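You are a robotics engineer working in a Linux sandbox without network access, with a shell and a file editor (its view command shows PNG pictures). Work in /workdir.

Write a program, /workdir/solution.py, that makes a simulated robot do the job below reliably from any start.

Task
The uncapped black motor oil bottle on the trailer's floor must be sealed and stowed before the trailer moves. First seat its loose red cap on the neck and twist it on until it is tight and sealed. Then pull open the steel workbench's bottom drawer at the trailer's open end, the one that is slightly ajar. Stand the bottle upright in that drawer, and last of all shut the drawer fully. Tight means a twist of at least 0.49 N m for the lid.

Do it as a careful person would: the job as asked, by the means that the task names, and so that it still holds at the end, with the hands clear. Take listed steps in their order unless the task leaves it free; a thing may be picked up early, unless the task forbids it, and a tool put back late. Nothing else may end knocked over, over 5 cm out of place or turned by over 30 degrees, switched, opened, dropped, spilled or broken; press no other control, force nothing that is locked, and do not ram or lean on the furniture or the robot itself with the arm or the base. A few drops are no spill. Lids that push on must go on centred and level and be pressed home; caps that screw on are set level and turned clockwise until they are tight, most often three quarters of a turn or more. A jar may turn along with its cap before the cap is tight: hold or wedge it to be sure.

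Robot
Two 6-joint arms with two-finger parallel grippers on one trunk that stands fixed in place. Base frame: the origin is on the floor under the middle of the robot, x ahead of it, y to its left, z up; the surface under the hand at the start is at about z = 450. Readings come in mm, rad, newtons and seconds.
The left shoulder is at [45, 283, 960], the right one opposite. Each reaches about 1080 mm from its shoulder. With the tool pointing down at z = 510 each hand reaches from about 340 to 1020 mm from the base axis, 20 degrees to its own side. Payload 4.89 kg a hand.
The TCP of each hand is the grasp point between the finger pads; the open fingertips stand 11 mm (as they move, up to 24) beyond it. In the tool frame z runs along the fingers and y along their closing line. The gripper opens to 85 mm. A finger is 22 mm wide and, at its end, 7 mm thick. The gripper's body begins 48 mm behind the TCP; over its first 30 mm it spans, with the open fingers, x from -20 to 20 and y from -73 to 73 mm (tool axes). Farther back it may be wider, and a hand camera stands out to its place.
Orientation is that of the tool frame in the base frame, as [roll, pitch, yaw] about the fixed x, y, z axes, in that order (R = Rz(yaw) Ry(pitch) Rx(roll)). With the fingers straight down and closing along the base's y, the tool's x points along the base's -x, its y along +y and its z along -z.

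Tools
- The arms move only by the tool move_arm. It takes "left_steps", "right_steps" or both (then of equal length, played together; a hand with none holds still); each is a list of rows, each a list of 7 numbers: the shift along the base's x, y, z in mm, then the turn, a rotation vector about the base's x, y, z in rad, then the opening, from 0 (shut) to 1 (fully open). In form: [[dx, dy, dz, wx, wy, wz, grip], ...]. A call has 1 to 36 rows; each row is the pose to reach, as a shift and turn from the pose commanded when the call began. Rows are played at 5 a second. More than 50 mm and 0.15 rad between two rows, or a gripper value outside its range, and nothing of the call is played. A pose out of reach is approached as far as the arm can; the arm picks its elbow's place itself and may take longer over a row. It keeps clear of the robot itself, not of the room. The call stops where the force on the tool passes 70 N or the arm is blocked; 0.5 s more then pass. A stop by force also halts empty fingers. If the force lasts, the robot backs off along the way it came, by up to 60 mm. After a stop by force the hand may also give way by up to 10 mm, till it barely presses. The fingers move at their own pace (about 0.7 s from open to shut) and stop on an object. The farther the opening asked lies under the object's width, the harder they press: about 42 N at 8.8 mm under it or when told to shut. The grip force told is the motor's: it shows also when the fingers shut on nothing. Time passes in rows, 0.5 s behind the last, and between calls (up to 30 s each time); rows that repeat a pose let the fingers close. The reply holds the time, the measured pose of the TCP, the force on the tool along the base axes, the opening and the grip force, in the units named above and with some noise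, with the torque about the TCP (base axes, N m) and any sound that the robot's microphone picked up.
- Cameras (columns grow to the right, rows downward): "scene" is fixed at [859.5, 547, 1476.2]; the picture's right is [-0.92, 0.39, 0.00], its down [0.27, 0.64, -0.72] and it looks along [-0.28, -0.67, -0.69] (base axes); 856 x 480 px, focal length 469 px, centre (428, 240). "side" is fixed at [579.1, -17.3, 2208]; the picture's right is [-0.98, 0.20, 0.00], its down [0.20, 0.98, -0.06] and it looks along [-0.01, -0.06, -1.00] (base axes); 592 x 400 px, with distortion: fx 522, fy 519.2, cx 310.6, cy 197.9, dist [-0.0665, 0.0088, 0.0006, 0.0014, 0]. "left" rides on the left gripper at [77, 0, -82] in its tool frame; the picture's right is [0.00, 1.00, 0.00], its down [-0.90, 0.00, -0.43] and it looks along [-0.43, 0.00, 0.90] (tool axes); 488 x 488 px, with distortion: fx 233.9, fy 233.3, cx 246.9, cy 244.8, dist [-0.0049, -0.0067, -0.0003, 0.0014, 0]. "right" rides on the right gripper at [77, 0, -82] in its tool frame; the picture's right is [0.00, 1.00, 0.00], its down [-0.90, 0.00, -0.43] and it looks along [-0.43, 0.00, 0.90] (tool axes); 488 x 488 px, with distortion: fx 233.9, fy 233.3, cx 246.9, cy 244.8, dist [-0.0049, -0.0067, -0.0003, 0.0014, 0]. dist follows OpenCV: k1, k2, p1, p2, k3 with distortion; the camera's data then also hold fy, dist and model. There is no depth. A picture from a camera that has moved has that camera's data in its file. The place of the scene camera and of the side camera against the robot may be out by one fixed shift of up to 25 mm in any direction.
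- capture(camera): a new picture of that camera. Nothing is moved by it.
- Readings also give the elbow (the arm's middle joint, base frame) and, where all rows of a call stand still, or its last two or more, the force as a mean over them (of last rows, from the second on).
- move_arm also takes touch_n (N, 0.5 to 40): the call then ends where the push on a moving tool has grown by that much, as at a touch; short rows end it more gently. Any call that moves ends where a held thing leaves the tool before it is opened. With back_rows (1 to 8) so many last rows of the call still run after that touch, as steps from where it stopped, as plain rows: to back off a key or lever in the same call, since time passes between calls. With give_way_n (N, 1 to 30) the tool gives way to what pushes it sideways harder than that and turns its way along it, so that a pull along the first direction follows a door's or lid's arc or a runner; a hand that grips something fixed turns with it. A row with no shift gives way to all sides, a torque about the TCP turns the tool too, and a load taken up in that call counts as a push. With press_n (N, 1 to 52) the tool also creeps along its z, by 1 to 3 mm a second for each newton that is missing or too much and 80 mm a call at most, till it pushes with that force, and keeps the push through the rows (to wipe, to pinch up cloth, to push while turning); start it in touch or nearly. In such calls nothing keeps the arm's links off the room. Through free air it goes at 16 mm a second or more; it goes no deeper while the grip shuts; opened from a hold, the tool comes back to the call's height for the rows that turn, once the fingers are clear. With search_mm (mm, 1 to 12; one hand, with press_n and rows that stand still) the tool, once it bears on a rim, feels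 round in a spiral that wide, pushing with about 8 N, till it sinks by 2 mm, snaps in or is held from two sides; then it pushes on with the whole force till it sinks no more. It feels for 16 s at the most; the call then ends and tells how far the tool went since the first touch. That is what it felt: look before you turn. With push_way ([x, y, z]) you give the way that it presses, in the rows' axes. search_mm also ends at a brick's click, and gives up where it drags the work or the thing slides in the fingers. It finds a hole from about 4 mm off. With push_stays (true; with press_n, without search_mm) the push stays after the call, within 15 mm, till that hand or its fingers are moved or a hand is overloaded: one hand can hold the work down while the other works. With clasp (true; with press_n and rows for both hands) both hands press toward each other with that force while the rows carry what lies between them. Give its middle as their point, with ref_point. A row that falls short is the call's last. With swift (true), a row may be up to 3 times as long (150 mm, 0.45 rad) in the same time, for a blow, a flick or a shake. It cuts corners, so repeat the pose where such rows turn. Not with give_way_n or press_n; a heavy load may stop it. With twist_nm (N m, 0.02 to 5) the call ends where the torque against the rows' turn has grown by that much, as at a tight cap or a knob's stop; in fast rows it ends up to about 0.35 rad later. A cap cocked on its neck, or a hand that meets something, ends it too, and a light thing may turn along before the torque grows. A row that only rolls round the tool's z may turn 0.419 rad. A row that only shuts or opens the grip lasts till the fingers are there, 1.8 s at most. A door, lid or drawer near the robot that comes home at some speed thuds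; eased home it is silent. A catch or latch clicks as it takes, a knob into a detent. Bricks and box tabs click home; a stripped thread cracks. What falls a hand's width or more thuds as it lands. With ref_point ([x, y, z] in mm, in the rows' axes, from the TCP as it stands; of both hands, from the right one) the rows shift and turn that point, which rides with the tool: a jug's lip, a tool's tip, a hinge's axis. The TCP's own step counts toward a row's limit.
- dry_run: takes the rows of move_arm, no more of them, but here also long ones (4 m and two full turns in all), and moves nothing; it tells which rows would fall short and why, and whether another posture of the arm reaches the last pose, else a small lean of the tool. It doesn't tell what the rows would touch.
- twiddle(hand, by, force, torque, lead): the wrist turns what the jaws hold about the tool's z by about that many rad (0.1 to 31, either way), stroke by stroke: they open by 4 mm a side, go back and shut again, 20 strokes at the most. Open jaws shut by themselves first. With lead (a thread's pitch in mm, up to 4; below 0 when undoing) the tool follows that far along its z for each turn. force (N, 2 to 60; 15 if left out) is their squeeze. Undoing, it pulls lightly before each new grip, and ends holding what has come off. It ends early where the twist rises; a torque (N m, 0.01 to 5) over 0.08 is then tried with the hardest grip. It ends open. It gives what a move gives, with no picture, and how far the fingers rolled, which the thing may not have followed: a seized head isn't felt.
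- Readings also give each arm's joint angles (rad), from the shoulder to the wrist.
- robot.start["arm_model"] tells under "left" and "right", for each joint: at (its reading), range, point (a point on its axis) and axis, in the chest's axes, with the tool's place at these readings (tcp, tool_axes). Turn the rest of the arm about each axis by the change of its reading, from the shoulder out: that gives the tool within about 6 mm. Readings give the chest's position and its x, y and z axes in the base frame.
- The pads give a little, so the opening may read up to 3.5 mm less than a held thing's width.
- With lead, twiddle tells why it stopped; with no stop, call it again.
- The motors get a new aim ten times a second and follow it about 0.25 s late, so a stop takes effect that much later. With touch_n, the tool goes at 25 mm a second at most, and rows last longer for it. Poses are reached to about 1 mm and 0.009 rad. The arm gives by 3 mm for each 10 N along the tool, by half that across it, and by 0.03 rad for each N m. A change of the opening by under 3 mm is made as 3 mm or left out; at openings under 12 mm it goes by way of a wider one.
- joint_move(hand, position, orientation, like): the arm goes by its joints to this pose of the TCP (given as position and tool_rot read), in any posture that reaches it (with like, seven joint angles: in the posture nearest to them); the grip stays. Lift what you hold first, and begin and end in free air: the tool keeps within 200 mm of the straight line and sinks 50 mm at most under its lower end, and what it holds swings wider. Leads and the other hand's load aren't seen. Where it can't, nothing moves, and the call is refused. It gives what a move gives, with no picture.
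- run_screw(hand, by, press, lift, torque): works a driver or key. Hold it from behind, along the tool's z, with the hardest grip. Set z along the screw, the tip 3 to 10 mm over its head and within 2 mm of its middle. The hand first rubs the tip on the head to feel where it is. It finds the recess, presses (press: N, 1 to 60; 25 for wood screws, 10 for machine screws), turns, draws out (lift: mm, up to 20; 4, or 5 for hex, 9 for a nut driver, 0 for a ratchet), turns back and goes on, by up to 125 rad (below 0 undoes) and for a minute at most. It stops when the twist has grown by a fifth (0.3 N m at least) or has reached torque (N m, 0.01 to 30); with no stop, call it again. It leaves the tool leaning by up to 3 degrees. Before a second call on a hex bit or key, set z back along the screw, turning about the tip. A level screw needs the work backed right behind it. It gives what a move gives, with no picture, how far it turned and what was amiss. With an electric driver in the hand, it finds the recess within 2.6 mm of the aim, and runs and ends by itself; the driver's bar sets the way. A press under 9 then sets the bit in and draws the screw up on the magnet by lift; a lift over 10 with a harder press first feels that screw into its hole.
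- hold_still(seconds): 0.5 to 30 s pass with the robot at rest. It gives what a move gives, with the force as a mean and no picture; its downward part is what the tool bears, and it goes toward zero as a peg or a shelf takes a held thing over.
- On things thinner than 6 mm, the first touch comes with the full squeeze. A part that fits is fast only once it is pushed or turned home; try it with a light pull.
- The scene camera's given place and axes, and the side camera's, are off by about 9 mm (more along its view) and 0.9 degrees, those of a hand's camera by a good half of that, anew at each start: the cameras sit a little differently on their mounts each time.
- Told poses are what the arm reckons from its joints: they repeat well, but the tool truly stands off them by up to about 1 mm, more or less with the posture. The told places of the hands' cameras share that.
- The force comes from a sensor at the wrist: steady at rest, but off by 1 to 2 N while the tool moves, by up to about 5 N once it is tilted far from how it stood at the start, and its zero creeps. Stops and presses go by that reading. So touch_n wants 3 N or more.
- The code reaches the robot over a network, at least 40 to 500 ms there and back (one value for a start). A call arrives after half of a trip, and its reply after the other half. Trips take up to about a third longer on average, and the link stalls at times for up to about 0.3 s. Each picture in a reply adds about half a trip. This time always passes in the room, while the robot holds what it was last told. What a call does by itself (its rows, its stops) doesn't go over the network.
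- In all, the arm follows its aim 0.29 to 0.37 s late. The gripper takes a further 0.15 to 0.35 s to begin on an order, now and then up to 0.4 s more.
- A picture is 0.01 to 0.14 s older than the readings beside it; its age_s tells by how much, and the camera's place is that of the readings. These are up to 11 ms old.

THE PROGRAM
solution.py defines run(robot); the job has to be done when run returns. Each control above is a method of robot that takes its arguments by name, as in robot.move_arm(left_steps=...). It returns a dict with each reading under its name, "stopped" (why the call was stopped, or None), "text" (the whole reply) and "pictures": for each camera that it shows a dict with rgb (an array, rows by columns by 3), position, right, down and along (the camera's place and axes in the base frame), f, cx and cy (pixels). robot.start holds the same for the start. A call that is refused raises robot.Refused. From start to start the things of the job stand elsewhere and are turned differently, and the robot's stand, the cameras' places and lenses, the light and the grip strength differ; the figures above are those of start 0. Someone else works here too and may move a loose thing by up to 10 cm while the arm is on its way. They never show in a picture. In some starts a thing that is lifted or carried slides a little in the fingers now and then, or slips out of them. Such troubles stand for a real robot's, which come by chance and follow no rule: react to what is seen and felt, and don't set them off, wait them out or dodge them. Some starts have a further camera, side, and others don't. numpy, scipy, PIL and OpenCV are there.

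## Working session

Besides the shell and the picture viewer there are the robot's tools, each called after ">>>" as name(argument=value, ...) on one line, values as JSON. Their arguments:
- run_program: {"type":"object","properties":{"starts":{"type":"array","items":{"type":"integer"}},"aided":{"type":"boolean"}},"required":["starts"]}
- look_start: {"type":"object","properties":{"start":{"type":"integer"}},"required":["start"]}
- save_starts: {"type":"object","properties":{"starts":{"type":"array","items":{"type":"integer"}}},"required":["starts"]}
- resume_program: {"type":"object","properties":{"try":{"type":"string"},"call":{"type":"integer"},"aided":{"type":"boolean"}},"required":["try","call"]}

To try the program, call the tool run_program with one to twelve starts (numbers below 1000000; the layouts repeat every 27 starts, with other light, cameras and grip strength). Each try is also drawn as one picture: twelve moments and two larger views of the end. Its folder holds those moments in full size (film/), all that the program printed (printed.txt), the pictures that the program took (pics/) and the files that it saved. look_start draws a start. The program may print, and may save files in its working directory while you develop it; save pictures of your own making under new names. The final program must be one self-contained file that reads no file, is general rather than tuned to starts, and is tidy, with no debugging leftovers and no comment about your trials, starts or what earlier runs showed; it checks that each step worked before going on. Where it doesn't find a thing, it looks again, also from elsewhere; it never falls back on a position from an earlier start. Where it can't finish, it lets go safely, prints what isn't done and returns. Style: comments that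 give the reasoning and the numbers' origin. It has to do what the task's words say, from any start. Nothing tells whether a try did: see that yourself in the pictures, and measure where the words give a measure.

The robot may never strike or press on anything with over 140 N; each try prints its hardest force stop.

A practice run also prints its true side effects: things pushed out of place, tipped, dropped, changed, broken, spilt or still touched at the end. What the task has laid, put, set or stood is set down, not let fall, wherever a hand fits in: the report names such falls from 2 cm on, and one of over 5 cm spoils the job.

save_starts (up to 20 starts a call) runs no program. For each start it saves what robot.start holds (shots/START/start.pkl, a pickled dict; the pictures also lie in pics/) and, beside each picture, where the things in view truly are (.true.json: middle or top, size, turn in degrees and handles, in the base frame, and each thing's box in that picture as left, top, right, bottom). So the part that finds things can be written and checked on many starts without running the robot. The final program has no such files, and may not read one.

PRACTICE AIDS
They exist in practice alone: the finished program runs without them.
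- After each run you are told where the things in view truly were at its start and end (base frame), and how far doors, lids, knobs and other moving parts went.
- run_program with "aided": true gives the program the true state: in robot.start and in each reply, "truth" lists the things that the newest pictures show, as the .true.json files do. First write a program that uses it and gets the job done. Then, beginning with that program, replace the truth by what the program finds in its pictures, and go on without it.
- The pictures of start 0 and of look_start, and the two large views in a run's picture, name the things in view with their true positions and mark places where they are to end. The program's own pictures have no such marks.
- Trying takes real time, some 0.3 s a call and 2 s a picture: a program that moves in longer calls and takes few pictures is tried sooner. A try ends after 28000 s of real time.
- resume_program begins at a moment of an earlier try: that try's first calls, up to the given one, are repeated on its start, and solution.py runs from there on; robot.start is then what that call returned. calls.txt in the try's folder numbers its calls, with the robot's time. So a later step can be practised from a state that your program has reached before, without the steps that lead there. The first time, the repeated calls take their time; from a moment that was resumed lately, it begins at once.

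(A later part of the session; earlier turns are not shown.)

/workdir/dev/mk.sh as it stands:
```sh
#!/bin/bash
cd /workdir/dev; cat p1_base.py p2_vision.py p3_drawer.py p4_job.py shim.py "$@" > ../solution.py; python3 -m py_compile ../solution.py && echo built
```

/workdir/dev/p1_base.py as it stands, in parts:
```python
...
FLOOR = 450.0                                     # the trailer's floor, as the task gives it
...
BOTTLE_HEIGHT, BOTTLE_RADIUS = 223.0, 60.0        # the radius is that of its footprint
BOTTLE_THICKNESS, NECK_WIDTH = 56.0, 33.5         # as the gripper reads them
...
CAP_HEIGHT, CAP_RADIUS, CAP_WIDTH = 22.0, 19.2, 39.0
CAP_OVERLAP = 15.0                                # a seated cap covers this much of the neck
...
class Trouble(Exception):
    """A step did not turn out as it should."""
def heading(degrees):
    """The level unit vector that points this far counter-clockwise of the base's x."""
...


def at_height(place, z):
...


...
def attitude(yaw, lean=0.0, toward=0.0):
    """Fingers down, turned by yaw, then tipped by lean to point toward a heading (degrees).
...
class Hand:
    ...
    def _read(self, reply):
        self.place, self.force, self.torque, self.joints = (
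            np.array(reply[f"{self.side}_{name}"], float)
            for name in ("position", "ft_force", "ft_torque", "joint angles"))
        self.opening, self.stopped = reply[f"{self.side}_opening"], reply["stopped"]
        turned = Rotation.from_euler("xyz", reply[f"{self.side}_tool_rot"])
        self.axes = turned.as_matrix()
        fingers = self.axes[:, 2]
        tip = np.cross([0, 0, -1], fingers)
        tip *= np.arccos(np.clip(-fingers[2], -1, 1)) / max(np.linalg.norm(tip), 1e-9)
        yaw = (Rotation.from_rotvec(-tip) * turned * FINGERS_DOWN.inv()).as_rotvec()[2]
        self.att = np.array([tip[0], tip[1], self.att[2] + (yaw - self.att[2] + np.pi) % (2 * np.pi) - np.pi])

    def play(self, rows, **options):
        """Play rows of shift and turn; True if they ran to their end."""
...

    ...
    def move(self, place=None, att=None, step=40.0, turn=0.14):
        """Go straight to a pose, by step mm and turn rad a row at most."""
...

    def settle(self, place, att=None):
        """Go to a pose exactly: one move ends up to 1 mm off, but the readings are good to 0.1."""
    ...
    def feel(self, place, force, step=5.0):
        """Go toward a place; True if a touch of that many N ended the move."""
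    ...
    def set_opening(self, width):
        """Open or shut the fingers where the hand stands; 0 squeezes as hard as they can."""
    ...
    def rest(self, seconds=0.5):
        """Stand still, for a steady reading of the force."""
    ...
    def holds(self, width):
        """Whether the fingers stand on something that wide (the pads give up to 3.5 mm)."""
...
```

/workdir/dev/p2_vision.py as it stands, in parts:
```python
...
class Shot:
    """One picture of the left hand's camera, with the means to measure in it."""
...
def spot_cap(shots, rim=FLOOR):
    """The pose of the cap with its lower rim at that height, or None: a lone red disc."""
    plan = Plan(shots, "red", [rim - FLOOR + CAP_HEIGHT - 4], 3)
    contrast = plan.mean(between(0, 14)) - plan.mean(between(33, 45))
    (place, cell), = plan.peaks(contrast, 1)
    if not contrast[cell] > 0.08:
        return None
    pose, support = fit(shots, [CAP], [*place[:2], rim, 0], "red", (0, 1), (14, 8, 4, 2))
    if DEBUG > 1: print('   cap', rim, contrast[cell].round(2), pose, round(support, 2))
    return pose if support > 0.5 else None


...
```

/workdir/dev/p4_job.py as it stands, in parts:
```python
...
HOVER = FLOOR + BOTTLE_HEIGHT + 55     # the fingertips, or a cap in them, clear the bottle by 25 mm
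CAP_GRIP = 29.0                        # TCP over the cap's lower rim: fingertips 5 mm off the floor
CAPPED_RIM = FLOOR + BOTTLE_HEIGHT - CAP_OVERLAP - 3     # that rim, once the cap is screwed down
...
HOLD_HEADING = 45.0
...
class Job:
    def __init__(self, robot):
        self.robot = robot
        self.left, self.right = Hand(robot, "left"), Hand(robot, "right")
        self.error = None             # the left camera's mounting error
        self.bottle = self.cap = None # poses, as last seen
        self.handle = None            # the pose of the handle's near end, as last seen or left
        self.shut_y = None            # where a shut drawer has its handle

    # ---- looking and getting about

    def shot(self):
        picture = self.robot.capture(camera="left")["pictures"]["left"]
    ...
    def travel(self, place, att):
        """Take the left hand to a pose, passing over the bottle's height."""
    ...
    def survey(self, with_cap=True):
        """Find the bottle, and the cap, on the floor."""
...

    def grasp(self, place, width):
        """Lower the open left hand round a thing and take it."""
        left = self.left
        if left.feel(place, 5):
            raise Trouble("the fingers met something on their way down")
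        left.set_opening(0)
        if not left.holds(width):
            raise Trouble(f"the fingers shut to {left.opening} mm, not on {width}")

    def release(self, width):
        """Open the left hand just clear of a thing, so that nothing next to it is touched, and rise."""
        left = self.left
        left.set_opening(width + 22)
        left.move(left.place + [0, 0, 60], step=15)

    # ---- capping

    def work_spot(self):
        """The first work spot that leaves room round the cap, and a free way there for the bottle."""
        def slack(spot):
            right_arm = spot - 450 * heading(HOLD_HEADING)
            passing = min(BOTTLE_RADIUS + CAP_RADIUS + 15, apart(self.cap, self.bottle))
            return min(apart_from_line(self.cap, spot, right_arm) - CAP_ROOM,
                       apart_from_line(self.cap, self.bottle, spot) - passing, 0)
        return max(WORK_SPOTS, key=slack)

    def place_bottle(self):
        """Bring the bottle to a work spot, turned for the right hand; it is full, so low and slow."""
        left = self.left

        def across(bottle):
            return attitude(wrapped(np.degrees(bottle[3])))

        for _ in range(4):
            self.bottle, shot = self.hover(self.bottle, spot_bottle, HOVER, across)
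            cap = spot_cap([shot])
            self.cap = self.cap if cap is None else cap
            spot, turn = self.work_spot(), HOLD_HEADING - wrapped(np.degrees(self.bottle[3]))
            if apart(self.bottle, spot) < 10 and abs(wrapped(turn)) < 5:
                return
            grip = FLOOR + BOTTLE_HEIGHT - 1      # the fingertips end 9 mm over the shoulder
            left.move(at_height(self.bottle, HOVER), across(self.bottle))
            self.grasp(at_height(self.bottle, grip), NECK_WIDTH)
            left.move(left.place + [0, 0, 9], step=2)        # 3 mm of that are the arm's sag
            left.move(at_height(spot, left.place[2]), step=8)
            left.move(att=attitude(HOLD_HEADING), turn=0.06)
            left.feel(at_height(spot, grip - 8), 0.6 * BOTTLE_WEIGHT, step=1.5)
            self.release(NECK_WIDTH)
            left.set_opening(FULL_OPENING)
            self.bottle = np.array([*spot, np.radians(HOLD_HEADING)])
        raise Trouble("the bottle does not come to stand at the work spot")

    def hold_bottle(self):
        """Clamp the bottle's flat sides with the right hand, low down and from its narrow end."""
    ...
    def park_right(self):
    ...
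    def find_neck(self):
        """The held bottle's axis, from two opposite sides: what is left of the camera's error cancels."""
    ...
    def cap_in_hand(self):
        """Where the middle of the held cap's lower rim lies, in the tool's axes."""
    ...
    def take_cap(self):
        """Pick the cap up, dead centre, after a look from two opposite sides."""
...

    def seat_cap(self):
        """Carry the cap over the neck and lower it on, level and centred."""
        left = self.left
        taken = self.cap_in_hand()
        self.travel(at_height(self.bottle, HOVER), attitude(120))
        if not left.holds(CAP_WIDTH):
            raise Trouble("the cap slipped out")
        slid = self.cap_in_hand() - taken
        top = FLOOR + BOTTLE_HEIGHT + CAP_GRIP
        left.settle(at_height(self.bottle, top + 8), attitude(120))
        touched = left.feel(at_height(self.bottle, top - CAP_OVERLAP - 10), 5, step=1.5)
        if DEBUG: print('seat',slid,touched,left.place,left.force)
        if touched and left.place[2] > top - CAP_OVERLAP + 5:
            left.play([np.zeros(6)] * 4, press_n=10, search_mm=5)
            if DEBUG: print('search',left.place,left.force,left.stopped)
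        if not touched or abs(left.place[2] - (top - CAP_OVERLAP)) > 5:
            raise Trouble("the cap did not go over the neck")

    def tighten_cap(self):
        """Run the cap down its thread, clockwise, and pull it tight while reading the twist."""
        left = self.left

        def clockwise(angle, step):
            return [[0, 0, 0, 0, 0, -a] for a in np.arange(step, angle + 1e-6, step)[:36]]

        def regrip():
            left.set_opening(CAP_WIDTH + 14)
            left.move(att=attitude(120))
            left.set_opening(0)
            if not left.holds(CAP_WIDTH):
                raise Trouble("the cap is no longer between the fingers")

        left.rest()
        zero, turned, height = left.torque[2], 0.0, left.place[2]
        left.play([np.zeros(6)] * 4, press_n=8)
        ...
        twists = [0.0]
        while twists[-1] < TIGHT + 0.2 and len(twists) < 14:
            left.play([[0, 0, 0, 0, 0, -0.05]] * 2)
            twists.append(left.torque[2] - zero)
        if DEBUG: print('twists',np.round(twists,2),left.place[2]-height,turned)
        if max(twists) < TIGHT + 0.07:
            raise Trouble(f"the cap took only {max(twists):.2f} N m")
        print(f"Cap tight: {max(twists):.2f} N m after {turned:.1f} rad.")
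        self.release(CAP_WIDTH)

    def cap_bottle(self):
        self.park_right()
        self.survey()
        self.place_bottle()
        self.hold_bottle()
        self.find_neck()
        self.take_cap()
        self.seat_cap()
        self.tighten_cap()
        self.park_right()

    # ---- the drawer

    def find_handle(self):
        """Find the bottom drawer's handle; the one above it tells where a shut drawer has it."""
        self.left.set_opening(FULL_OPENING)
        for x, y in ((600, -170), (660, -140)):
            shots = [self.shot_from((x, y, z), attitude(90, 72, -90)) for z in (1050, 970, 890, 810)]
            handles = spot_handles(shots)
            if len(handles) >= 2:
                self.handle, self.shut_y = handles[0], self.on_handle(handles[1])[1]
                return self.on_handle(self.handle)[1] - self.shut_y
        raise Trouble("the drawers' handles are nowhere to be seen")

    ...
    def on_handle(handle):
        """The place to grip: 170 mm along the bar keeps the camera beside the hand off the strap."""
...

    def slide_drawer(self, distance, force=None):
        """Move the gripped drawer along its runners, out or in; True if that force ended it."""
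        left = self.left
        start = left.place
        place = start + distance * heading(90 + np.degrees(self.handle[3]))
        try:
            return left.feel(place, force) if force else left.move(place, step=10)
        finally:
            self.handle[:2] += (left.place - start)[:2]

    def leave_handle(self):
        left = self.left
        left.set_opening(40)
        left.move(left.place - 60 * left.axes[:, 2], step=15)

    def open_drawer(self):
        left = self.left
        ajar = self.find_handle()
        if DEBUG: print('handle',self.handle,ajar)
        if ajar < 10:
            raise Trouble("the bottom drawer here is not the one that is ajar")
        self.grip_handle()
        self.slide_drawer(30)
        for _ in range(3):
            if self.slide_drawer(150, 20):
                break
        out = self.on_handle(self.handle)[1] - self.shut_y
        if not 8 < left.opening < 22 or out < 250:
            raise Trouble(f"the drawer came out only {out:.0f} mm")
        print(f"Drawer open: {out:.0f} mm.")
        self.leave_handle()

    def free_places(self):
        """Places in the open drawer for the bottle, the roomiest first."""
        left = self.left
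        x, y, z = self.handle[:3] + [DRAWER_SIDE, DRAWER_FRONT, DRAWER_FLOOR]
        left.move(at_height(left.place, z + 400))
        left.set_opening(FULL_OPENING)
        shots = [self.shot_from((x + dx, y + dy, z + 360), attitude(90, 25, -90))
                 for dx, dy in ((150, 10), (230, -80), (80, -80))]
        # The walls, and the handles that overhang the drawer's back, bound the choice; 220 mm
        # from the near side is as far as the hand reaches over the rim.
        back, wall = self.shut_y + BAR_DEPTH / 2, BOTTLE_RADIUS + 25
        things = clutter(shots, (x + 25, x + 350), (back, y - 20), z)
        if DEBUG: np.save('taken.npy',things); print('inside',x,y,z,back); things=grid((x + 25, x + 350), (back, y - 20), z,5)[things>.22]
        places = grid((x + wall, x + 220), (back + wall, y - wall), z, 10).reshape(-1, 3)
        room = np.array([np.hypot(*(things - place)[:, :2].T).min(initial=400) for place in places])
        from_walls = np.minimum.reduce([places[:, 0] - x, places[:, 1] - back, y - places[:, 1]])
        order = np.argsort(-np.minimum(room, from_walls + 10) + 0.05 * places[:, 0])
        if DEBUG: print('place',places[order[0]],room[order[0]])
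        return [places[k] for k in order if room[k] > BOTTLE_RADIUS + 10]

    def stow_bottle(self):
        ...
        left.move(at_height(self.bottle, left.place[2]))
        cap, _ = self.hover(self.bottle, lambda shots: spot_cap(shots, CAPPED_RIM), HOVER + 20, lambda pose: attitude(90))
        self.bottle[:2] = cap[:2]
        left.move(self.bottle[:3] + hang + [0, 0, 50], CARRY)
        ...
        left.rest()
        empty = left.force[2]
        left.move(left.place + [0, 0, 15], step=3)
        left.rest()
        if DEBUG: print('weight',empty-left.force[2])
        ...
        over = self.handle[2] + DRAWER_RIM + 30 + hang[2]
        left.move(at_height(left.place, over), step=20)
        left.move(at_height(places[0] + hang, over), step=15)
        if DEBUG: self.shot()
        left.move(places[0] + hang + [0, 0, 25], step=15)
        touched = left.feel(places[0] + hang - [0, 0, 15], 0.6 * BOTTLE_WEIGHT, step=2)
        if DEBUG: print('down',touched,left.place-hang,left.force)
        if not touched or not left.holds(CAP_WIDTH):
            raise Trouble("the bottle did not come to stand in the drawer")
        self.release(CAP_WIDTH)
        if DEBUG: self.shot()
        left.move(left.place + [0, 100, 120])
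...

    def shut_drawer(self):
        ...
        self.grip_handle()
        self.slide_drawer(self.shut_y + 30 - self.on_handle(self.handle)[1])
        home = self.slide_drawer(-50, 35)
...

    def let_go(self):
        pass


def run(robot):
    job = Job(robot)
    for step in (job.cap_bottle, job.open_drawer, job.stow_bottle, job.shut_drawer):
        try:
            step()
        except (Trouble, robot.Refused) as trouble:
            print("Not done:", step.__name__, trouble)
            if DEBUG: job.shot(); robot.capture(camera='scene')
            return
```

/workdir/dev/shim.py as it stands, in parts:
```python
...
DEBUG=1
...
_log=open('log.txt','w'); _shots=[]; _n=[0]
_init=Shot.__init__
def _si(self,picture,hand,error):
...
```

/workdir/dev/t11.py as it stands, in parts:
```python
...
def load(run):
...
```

View /tmp/m.png

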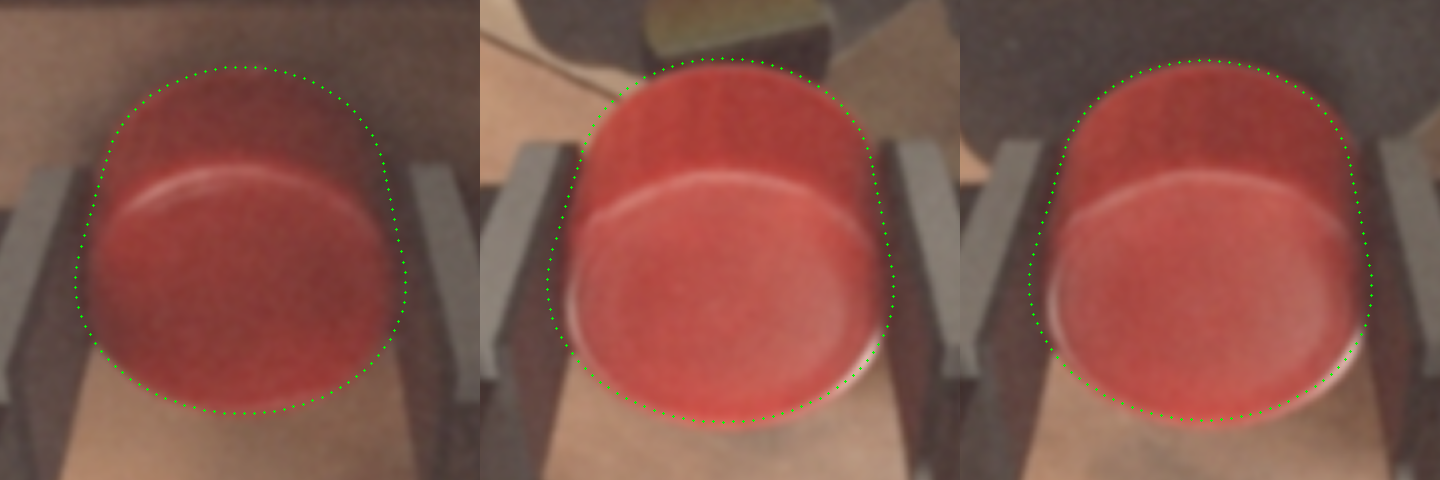

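```bash
cd /workdir/dev; python3 - <<'E'
s=open('p4_job.py').read()
def sub(a,b,new):
    global s
    i=s.index(a); j=s.index(b,i) if b else len(s)
    s=s[:i]+new+s[j:]

s=s.replace('''        self.shut_y = None            # where a shut drawer has its handle
''','''        self.shut_y = None            # where a shut drawer has its handle
        self.held = None              # the width of what the left hand holds
        self.trail = []               # the poses through which it was carried
        self.seated = False           # whether the cap sits on the neck
''')
sub('    def grasp(self','    # ---- capping','''    def grasp(self, place, width):
        """Lower the open left hand round a thing and take it."""
        left = self.left
        if left.feel(place, 5):
            raise Trouble("the fingers met something on their way down")
        left.set_opening(0)
        if not left.holds(width):
            raise Trouble(f"the fingers shut to {left.opening} mm, not on {width}")
        self.held, self.trail = width, []

    def carry(self, place, att=None, **pace):
        """Move the held thing, and note the way back."""
        self.trail.append((self.left.place, self.left.att))
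        self.left.move(place, att, **pace)
        if not self.left.holds(self.held):
            raise Trouble("a thing slipped out of the fingers")

    def release(self):
        """Open the left hand just clear of a thing, so that nothing next to it is touched, and rise."""
        left = self.left
        left.set_opening(self.held + 22)
        self.held, self.trail = None, []
        left.move(left.place + [0, 0, 60], step=15)

''')
s=s.replace('''            left.move(left.place + [0, 0, 9], step=2)        # 3 mm of that are the arm's sag
            left.move(at_height(spot, left.place[2]), step=8)
            left.move(att=attitude(HOLD_HEADING), turn=0.06)
''','''            self.carry(left.place + [0, 0, 9], step=2)       # 3 mm of that are the arm's sag
            self.carry(at_height(spot, left.place[2]), attitude(HOLD_HEADING), step=8, turn=0.06)
''')
s=s.replace('self.release(NECK_WIDTH)','self.release()').replace('self.release(CAP_WIDTH)','self.release()')
sub('    def seat_cap(self','    def tighten_cap','''    def seat_cap(self):
        """Carry the cap over the neck and lower it on, level and centred."""
        left = self.left
        taken, top = self.cap_in_hand(), FLOOR + BOTTLE_HEIGHT

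        def rim():
            """From the TCP to the middle of the cap's rim. It can't slide across the fingers."""
            x, _, z = self.cap_in_hand() - taken
            if DEBUG: print('slid',round(x,1),round(z,1))
            return left.axes @ [x if abs(x) > 2 else 0, 0, CAP_GRIP + z]     # under 2 mm is noise

        self.carry(at_height(left.place, HOVER))
        self.carry(at_height(self.bottle, HOVER), attitude(120))
        over = at_height(self.bottle, top + 8) - rim()
        self.carry(over)
        left.settle(over, attitude(120))
        touched = left.feel(over - [0, 0, CAP_OVERLAP + 20], 5, step=1.5)
        overlap = top - (left.place + rim())[2]
        if DEBUG: print('seat',touched,overlap,left.place,left.force)
        if touched and overlap < CAP_OVERLAP - 5:
            left.play([np.zeros(6)] * 4, press_n=10, search_mm=5)
            overlap = top - (left.place + rim())[2]
            if DEBUG: print('search',overlap,left.place,left.force,left.stopped)
        if not (touched and left.holds(CAP_WIDTH)) or abs(overlap - CAP_OVERLAP) > 5:
            self.trail.append((over, left.att))
            raise Trouble("the cap did not go over the neck")
        self.trail, self.seated = [], True

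''')
s=s.replace('''            left.set_opening(CAP_WIDTH + 14)
            left.move(att=attitude(120))
            left.set_opening(0)
            if not left.holds(CAP_WIDTH):
                raise Trouble("the cap is no longer between the fingers")

        left.rest()
''','''            """Grip the cap on the neck's axis, however it had come to lie in the fingers."""
            left.set_opening(CAP_WIDTH + 14)
            left.settle(at_height(self.bottle, CAPPED_RIM + CAP_GRIP), attitude(120))
            self.grasp(left.place, CAP_WIDTH)

        regrip()
        left.rest()
''')
sub('    def cap_bottle(self','    # ---- the drawer','''    def cap_bottle(self):
        self.park_right()
        if not self.seated:
            self.survey()
            self.place_bottle()
        else:
            self.travel(at_height(self.bottle, HOVER), attitude(120))
        self.hold_bottle()
        if not self.seated:
            self.find_neck()
            self.take_cap()
            self.seat_cap()
        self.tighten_cap()
        self.park_right()

''')
s=s.replace('''        left.move(left.place + [0, 0, 15], step=3)
''','''        self.carry(left.place + [0, 0, 15], step=3)
''').replace('''        left.move(at_height(left.place, over), step=20)
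        left.move(at_height(places[0] + hang, over), step=15)
        if DEBUG: self.shot()
        left.move(places[0] + hang + [0, 0, 25], step=15)
''','''        if DEBUG: self.shot()
        self.carry(at_height(left.place, over), step=20)
        if DEBUG: self.shot()
        self.carry(at_height(places[0] + hang, over), step=15)
        if DEBUG: self.shot()
        self.carry(places[0] + hang + [0, 0, 25], step=15)
        if DEBUG: self.shot()
''')
sub('    def let_go(self',None,'''    def let_go(self):
        """Put a held thing back where it was taken, and take both hands away."""
        left = self.left
        if self.held and left.holds(self.held):
            for k, (place, att) in reversed(list(enumerate(self.trail))):
                left.move(place + [0, 0, 0 if k else 8], att, step=10, turn=0.07)
            if self.trail:
                left.feel(left.place - [0, 0, 30], 4, step=2)
            self.release()
        elif left.axes[1, 2] < -0.9 and left.grip < 0.5:
            self.leave_handle()
        self.held, self.trail = None, []
        left.set_opening(max(left.opening, CAP_WIDTH + 22))
        left.move(at_height(left.place, max(left.place[2], 950)))
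        self.park_right()


def run(robot):
    job = Job(robot)
    for step in (job.cap_bottle, job.open_drawer, job.stow_bottle, job.shut_drawer):
        for _ in range(3):
            try:
                step()
                break
            except (Trouble, robot.Refused) as trouble:
                print("Trouble:", step.__name__, trouble)
                if DEBUG: job.shot(); robot.capture(camera='scene')
                job.let_go()
        else:
            print("Not done:", step.__name__)
            return
''')
open('p4_job.py','w').write(s)
E
./mk.sh
```

```text
built
```

>>> run_program(starts=[0,1], aided=true)

```text
start 0: the program ran to its end; ended at 277 s after 153 calls; force stops 0; side effects: none; picture: runs/015_start0/film.png
truly, at the start (base frame, mm): motor oil bottle middle [631.0, 198.0, 561.0], turned -43.0 degrees; steel workbench near bottom drawer middle [713.0, -532.0, 696.0], slid to 40.0 (shut 0.0, open 320.0); tie-down strap middle [375.0, -479.0, 975.0]; plywood board middle [830.0, 592.0, 880.0], turned -80.0 degrees
truly, at the end (base frame, mm): motor oil bottle middle [553.0, -623.0, 721.0], turned 41.0 degrees; steel workbench near bottom drawer middle [713.0, -572.0, 696.0], slid to 0.0 (shut 0.0, open 320.0); tie-down strap middle [375.0, -479.0, 975.0]
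truly, parts that move: steel workbench near bottom drawer slides from 0 (shut) to 320 (open) mm: 40 at the start, 0 to 319.8 on the way, 0 at the end; steel workbench near third drawer slides from 0 (shut) to 320 (open) mm: 0 at the start, 0 to 0 on the way, 0 at the end; steel workbench near fourth drawer slides from 0 (shut) to 320 (open) mm: 0 at the start, 0 to 0 on the way, 0 at the end; steel workbench near second drawer slides from 0 (shut) to 320 (open) mm: 0 at the start, 0 to 0 on the way, 0 at the end; steel workbench near top drawer slides from 0 (shut) to 320 (open) mm: 0 at the start, 0 to 0 on the way, 0 at the end
neck [588.37  72.93 450.     0.73] 0.7714285714285715 [(array([588.21,  72.74, 450.  ,   0.73]), 0.7840909090909091), (array([588.63,  73.19, 450.  ,   0.73]), 0.7613636363636364)] before [588.41  73.27 450.     0.73] hidden none (array([588.44,  72.88, 450.  ,   0.74]), 0.512280701754386)
cap [500.05 249.39 450.     0.  ] [499.27 249.96 450.     0.  ] (array([499.46, 249.55, 450.96,   0.  ]), 0.8)
in hand [ 0.22 -0.04 28.01] 0.9824561403508771
in hand [ 1.04 -0.41 25.27] 0.7894736842105263
slid 0.8 -2.7
in hand [ 1.25  0.04 25.66] 0.875
slid 1.0 -2.3
seat True 14.849847110021528 [588.5  72.7 684.8] [-1.   1.6  0.5]
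turned 2.8011695290074563 [587.8  73.4 682.5] [-4.1  2.4  5.4] [-0.04  0.12  0.04] None
turned 4.35815962157384 [588.9  73.8 681.4] [-1.6  0.5  0.7] [ 0.03 -0.05 -0.38] stopped in row 13 (left hand): the torque grew by the amount asked; the commanded pose is now the measured one
twists [0.   0.38 0.44 0.52 0.64 0.68 0.83] -2.7999999999999545 4.35815962157384
Cap tight: 0.83 N m after 4.4 rad.
     0.49 [ 465.9 -408.3  985. ] [ 471.44 -408.9   986.34] 0.38 0.84
     0.63 [ 467.9 -370.3  835. ] [ 470.73 -369.55  836.37] 0.28 0.98
handle [ 470.73 -369.55  836.37    0.  ] 39.04917940328875
Drawer open: 319 mm.
inside 458.3294817493261 -127.44825039345656 611.3723661924702 -398.7701101752962
place [ 553.33 -303.77  611.37] 105.0
weight 8.7
down True [ 553.45 -303.97  610.34] [ 0.7  0.7 -3.4]
home True [ 641.5 -399.1  838.1] [ 1.6 -0.3  1.8] -1.95082059671131
     0.5 [ 470.2 -412.5  834. ] [ 470.63 -410.79  835.63] 0.3 0.96
     0.52 [ 468.2 -404.5  988. ] [ 471.25 -409.62  986.31] 0.31 0.83
Drawer shut: flush within 1.2 mm.

start 1: the program ran to its end; ended at 318 s after 156 calls; force stops 1, the hardest at 70 N; side effects: none; picture: runs/015_start1/film.png
truly, at the start (base frame, mm): motor oil bottle middle [438.0, 90.0, 561.0], turned 103.0 degrees; steel workbench near bottom drawer middle [713.0, -532.0, 696.0], slid to 40.0 (shut 0.0, open 320.0); steel workbench near bottom drawer inside top [713.0, -595.0, 610.0], turned -180.0 degrees; tie-down strap middle [375.0, -479.0, 975.0]
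truly, at the end (base frame, mm): motor oil bottle middle [563.0, -542.0, 721.0], turned -136.0 degrees; steel workbench near bottom drawer middle [713.0, -572.0, 696.0], slid to 0.0 (shut 0.0, open 320.0); tie-down strap middle [375.0, -479.0, 975.0]
truly, parts that move: steel workbench near bottom drawer slides from 0 (shut) to 320 (open) mm: 40 at the start, -0 to 319.8 on the way, 0 at the end; steel workbench near third drawer slides from 0 (shut) to 320 (open) mm: 0 at the start, 0 to 0 on the way, 0 at the end; steel workbench near fourth drawer slides from 0 (shut) to 320 (open) mm: 0 at the start, 0 to 0 on the way, 0 at the end; steel workbench near second drawer slides from 0 (shut) to 320 (open) mm: 0 at the start, 0 to 0 on the way, 0 at the end; steel workbench near top drawer slides from 0 (shut) to 320 (open) mm: 0 at the start, 0 to 0 on the way, 0 at the end
neck [590.16  73.85 450.     0.78] 0.7052023121387283 [(array([589.85,  73.25, 450.  ,   0.78]), 0.7529411764705882), (array([590.41,  74.49, 450.  ,   0.78]), 0.8023255813953488)] before [590.02  74.27 450.     0.79] hidden none (array([590.13,  73.56, 450.  ,   0.79]), 0.4804270462633452)
cap [501.16 249.68 450.     0.  ] [499.72 249.51 450.     0.  ] (array([500.09, 249.48, 450.23,   0.  ]), 0.6387096774193548)
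in hand [-0.05 -0.05 27.41] 0.9814814814814815
in hand [ 1.64  0.21 29.98] 0.8113207547169812
slid 1.7 2.6
in hand [ 2.55  0.18 29.48] 0.7254901960784313
slid 2.6 2.1
seat True 15.083002271235841 [589.7  73.9 689. ] [-0.5  0.7  1.1]
turned 2.798183510841728 [590.3  73.6 682.1] [-2.   1.5  7. ] [-0.15  0.25  0.04] None
turned 4.353186899834045 [590.3  73.9 681.1] [-0.6  1.   0.5] [-0.07  0.1  -0.38] stopped in row 13 (left hand): the torque grew by the amount asked; the commanded pose is now the measured one
twists [0.   0.28 0.41 0.49 0.58 0.67 0.76] -3.1000000000000227 4.353186899834045
Cap tight: 0.76 N m after 4.4 rad.
     0.52 [ 463.9 -410.6  985. ] [ 461.12 -408.7   986.76] -0.07 0.92
     0.66 [ 467.9 -372.6  834. ] [ 471.12 -369.67  836.4 ] -0.07 0.98
handle [ 471.12 -369.67  836.4    -0.  ] 39.038739758603185
Drawer open: 320 mm.
inside 458.7182390239675 -126.3670795652182 611.4000901418781 -399.8986838027682
place [ 563.72 -224.9   611.4 ] 107.00467279516349
weight 9.299999999999999
down True [ 563.55 -224.27  609.94] [ 0.3  0.5 -6.2]
home True [ 642.  -403.5  837.5] [-0.8  5.2 -2.6] -4.0612602413968375
     0.57 [ 469.2 -412.   834. ] [ 471.23 -409.8   836.21] -0.11 0.97
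     0.54 [ 465.2 -410.   985. ] [ 472.05 -407.52  987.08] -0.13 0.93
Drawer shut: flush within 2.2 mm.
```

```bash
cd /workdir/dev; grep -n "stopped\|thud\|click" ../runs/015_start1/log.txt | cut -c1-420; echo; tail -32 ../runs/015_start1/log.txt | cut -c1-230
```

```text
20:20 t=47.8 cap_bottle>place_bottle>feel left n=12 {'touch_n': 5.22} p=[589.8, 75.8, 673.6] F=[-0.1, 0.5, -8.4] T=[-0.05, -0.01, 0.02] o=32.8 q6=1.148 stopped in row 8 (left hand): the force on the tool changed by as much as was asked; the commanded pose now lies on the row's line, as far along as the tool got 
60:60 t=118.2 cap_bottle>seat_cap>feel left n=24 {'touch_n': 5} p=[589.7, 73.9, 689.0] F=[-0.5, 0.7, 1.1] T=[-0.15, 0.09, 0.03] o=39.3 q6=2.463 stopped in row 19 (left hand): the force on the tool changed by as much as was asked; the commanded pose now lies on the row's line, as far along as the tool got 
71:71 t=138.6 cap_bottle>tighten_cap left n=13 {'press_n': 8, 'twist_nm': 0.15} p=[590.3, 73.9, 681.1] F=[-0.6, 1.0, 0.5] T=[-0.07, 0.1, -0.38] o=39.3 q6=-1.894 stopped in row 13 (left hand): the torque grew by the amount asked; the commanded pose is now the measured one 
103:103 t=206.9 open_drawer>slide_drawer>feel left n=30 {'touch_n': 20} p=[640.5, -79.0, 838.4] F=[-2.3, 2.3, -2.8] T=[-0.88, -0.22, -0.01] o=15.1 q6=0.745 stopped in row 24 (left hand): the force on the tool changed by as much as was asked; the commanded pose now lies on the row's line, as far along as the tool got 
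131:131 t=262.6 stow_bottle>feel left n=21 {'touch_n': 5.22} p=[562.1, -220.3, 835.0] F=[0.3, 0.5, -6.2] T=[-0.09, -0.06, 0.05] o=39.3 q6=2.641 stopped in row 17 (left hand): the force on the tool changed by as much as was asked; the commanded pose now lies on the row's line, as far along as the tool got 
143:143 t=293.9 shut_drawer>slide_drawer>feel left n=10 {'touch_n': 35} p=[642.0, -403.5, 837.5] F=[-0.8, 5.2, -2.6] T=[-0.72, 0.06, 0.34] o=14.8 q6=1.257 stopped in row 10 (left hand): the force on the tool passed its limit at 70 N (the readings are from after the stop); the commanded pose is now the measured one ['heard: click']

125 t=248.1 stow_bottle>carry>move left n=22 {} p=[588.4, 76.3, 1111.5] F=[-0.6, 0.5, -9.5] T=[-0.11, -0.08, 0.06] o=39.3 q6=2.19  
   shot 24
127 t=253.3 stow_bottle>carry>move left n=20 {} p=[561.8, -220.8, 1111.1] F=[-0.5, 0.6, -9.3] T=[-0.11, -0.03, 0.05] o=39.3 q6=2.641  
   shot 25
129 t=258.0 stow_bottle>carry>move left n=17 {} p=[562.5, -221.0, 861.7] F=[-0.1, 0.2, -8.9] T=[-0.01, -0.02, 0.05] o=39.3 q6=2.641  
   shot 26
131 t=262.6 stow_bottle>feel left n=21 {'touch_n': 5.22} p=[562.1, -220.3, 835.0] F=[0.3, 0.5, -6.2] T=[-0.09, -0.06, 0.05] o=39.3 q6=2.641 stopped in row 17 (left hand): the force on the tool changed by as much as was asked; the 
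132 t=264.9 stow_bottle>release>set_opening left n=3 {} p=[562.8, -220.6, 835.3] F=[0.0, 0.1, -0.7] T=[-0.05, -0.01, 0.04] o=61.1 q6=2.641  
133 t=266.6 stow_bottle>release>move left n=4 {} p=[562.7, -221.0, 895.4] F=[-0.1, 0.1, -1.0] T=[-0.05, -0.04, 0.04] o=61.1 q6=2.641  
   shot 27
135 t=268.8 stow_bottle>move left n=4 {} p=[562.5, -120.6, 1015.2] F=[-0.1, -0.1, -1.1] T=[-0.03, -0.04, 0.04] o=61.1 q6=2.524  
136 t=270.5 stow_bottle>move left n=4 {} p=[640.1, -8.7, 1015.5] F=[-0.6, 0.2, -1.0] T=[-0.07, -0.11, 0.07] o=61.1 q6=2.309  
137 t=275.6 shut_drawer>grip_handle>move left n=21 {} p=[640.8, -11.7, 887.3] F=[-0.5, 2.6, -2.5] T=[-0.39, 0.0, 0.16] o=61.1 q6=0.398  
138 t=277.7 shut_drawer>grip_handle>set_opening left n=3 {} p=[641.8, -11.2, 887.4] F=[-1.2, 2.9, -2.6] T=[-0.41, -0.02, 0.25] o=40.0 q6=0.396  
139 t=279.0 shut_drawer>grip_handle>move left n=2 {} p=[640.2, -30.5, 851.3] F=[-1.1, 3.0, -2.5] T=[-0.4, -0.03, 0.25] o=40.0 q6=0.497  
140 t=281.9 shut_drawer>grip_handle>feel left n=10 {'touch_n': 6} p=[640.7, -79.1, 839.0] F=[-0.9, 3.3, -2.9] T=[-0.47, 0.0, 0.21] o=40.0 q6=0.705  
141 t=284.0 shut_drawer>grip_handle>set_opening left n=3 {} p=[640.7, -79.1, 838.7] F=[-0.9, 2.1, -2.4] T=[-0.84, 0.1, 0.24] o=15.1 q6=0.731  
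142 t=290.9 shut_drawer>slide_drawer>move left n=30 {} p=[640.4, -366.7, 838.5] F=[-2.9, 10.9, -2.5] T=[-0.95, 0.14, 0.35] o=15.1 q6=1.22  
143 t=293.9 shut_drawer>slide_drawer>feel left n=10 {'touch_n': 35} p=[642.0, -403.5, 837.5] F=[-0.8, 5.2, -2.6] T=[-0.72, 0.06, 0.34] o=14.8 q6=1.257 stopped in row 10 (left hand): the force on the tool passed its limit at 70 N (
144 t=295.8 shut_drawer>leave_handle>set_opening left n=3 {} p=[642.2, -402.8, 837.7] F=[-1.0, 6.4, -2.3] T=[-0.44, 0.0, 0.2] o=40.8 q6=1.243  
145 t=297.5 shut_drawer>leave_handle>move left n=4 {} p=[641.4, -346.3, 851.6] F=[-0.9, 2.4, -2.9] T=[-0.43, -0.02, 0.21] o=40.8 q6=1.197  
146 t=299.4 shut_drawer>move left n=5 {} p=[641.9, -196.0, 911.8] F=[-1.2, 2.9, -2.7] T=[-0.42, -0.04, 0.26] o=40.8 q6=1.016  
147 t=301.7 shut_drawer>find_handle>set_opening left n=3 {} p=[642.0, -196.0, 911.8] F=[-1.2, 2.5, -2.6] T=[-0.39, -0.03, 0.25] o=85.3 q6=1.014  
148 t=305.0 shut_drawer>find_handle>shot_from>travel>move left n=12 {} p=[599.2, -170.0, 1050.0] F=[-0.9, 2.7, -3.2] T=[-0.5, -0.02, 0.2] o=85.3 q6=2.477  
   shot 28
150 t=307.1 shut_drawer>find_handle>shot_from>travel>move left n=3 {} p=[600.5, -170.3, 970.1] F=[-0.6, 2.8, -2.5] T=[-0.41, -0.01, 0.18] o=85.3 q6=2.48  
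   shot 29
152 t=309.1 shut_drawer>find_handle>shot_from>travel>move left n=3 {} p=[600.1, -169.4, 889.5] F=[-0.5, 2.5, -2.5] T=[-0.38, -0.01, 0.16] o=85.3 q6=2.498  
   shot 30
154 t=310.7 shut_drawer>find_handle>shot_from>travel>move left n=2 {} p=[599.7, -170.2, 810.2] F=[-0.7, 2.8, -2.3] T=[-0.39, -0.02, 0.2] o=85.3 q6=2.48  
   shot 31
156 t=317.5 shut_drawer>move left n=21 {} p=[600.2, -0.5, 950.3] F=[-0.5, -0.2, 0.1] T=[0.03, -0.07, 0.02] o=85.3 q6=0.469  
```

View /workdir/runs/015_start1/film.png

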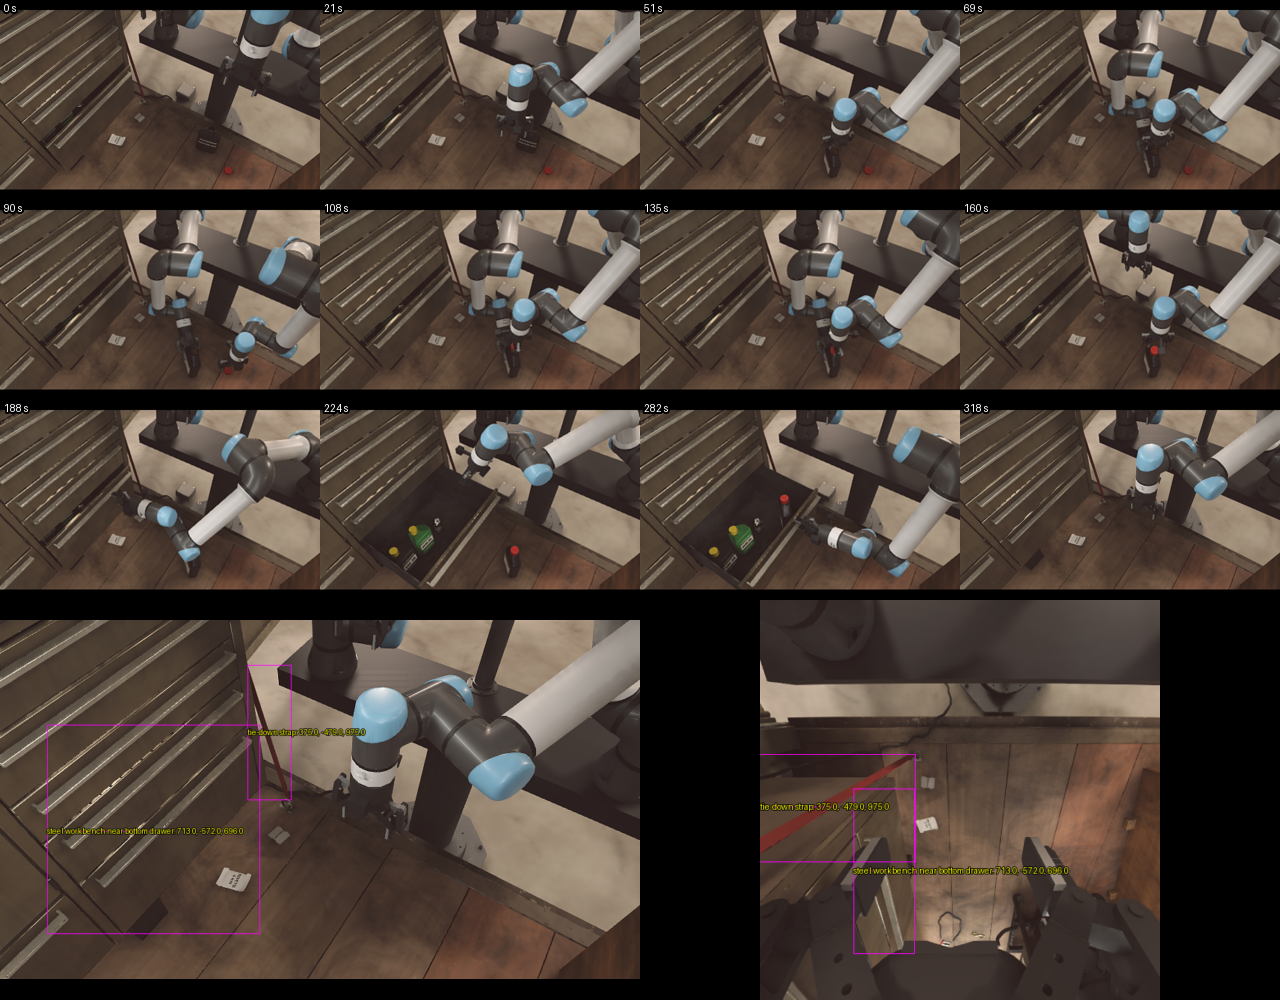

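```bash
cd /workdir/dev; grep -n "click" ../runs/015_start0/log.txt | cut -c1-60,200-420; python3 - <<'E'
s=open('p1_base.py').read()
s=s.replace('''        self.opening, self.stopped = reply[f"{self.side}_opening"], reply["stopped"]
''','''        self.opening, self.stopped = reply[f"{self.side}_opening"], reply["stopped"]
        self.clicked = "click" in reply["text"]
''')
open('p1_base.py','w').write(s)
s=open('p4_job.py').read()
def sub(a,b,new):
    global s
    i=s.index(a); j=s.index(b,i) if b else len(s)
    s=s[:i]+new+s[j:]
sub('    def slide_drawer(','    def leave_handle','''    def drawer_out(self):
        return self.on_handle(self.handle)[1] - self.shut_y

    def slide_drawer(self, out, force, step):
        """Move the gripped drawer along its runners till it is so far out; True if that force ended it."""
        left = self.left
        start = left.place
        try:
            touched = left.feel(start + (out - self.drawer_out()) * heading(90 + np.degrees(self.handle[3])), force, step)
        finally:
            self.handle[:2] += (left.place - start)[:2]
        if not 8 < left.opening < 22:
            raise Trouble("the handle slipped out of the fingers")
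        return touched

''')
s=s.replace('return self.on_handle(self.handle)[1] - self.shut_y\n        raise','return self.drawer_out()\n        raise')
sub('        self.slide_drawer(30)','        self.leave_handle()\n\n    def free_places','''        # A drawer may need up to 40 N; the last stretch is slow, to meet its stop softly.
        for force in (20, 40):
            if self.drawer_out() < 250:
                self.slide_drawer(300, force, step=5)
        if self.drawer_out() < 250:
            raise Trouble(f"the drawer came out only {self.drawer_out():.0f} mm")
        self.slide_drawer(350, 12, step=2)
        print(f"Drawer open: {self.drawer_out():.0f} mm.")
''')
sub('        self.slide_drawer(self.shut_y + 30','        self.leave_handle()\n        left.move(left.place + [0, 150','''        for force in (20, 40):
            if self.drawer_out() > 30:
                self.slide_drawer(15, force, step=5)
        if self.drawer_out() > 30:
            raise Trouble("something keeps the drawer from shutting")
        for force in (20, 40):       # its catch clicks as it takes
            home=self.slide_drawer(-20, force, step=1)
            if DEBUG: print('home',force,home,left.clicked,left.place,left.force,self.drawer_out())
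            if left.clicked:
                break
''')
open('p4_job.py','w').write(s)
E
sed -i '/if DEBUG: print(.    .,score/d' p3_drawer.py
python3 - <<'E'
import re
s=open('/workdir/dev/p4_job.py').read()
# route the debug prints to the log so that run output stays short
s=s.replace('if DEBUG: print(','if DEBUG: dbg(').replace("things); print('inside'","things); dbg('inside'")
open('/workdir/dev/p4_job.py','w').write(s)
s=open('/workdir/dev/p2_vision.py').read()
s=s.replace("if DEBUG > 1: print(","if DEBUG > 1: dbg(")
open('/workdir/dev/p2_vision.py','w').write(s)
s=open('/workdir/dev/shim.py').read()
s=s.replace("_init=Shot.__init__","def dbg(*a): print('   #',*a,file=_log,flush=True)\n_init=Shot.__init__")
open('/workdir/dev/shim.py','w').write(s)
E
python3 -c "
import pickle;d=pickle.load(open('/workdir/shots/0/start.pkl','rb'));print(d.keys());print('click' in d['text'])"; ./mk.sh
```

```text
140:140 t=256.8 shut_drawer>slide_drawer>feel left n=10 {'tothe tool changed by as much as was asked; the commanded pose now lies on the row's line, as far along as the tool got ['heard: click']
dict_keys(['stopped', 'text', 'time_s', 'left_position', 'left_tool_rot', 'left_ft_force', 'left_ft_torque', 'left_opening', 'left_grasp_force', 'left_joint angles', 'left_elbow', 'right_position', 'right_tool_rot', 'right_ft_force', 'right_ft_torque', 'right_opening', 'right_grasp_force', 'right_joint angles', 'right_elbow', 'chest position', 'chest axes', 'pictures', 'arm_model'])
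False
built
```

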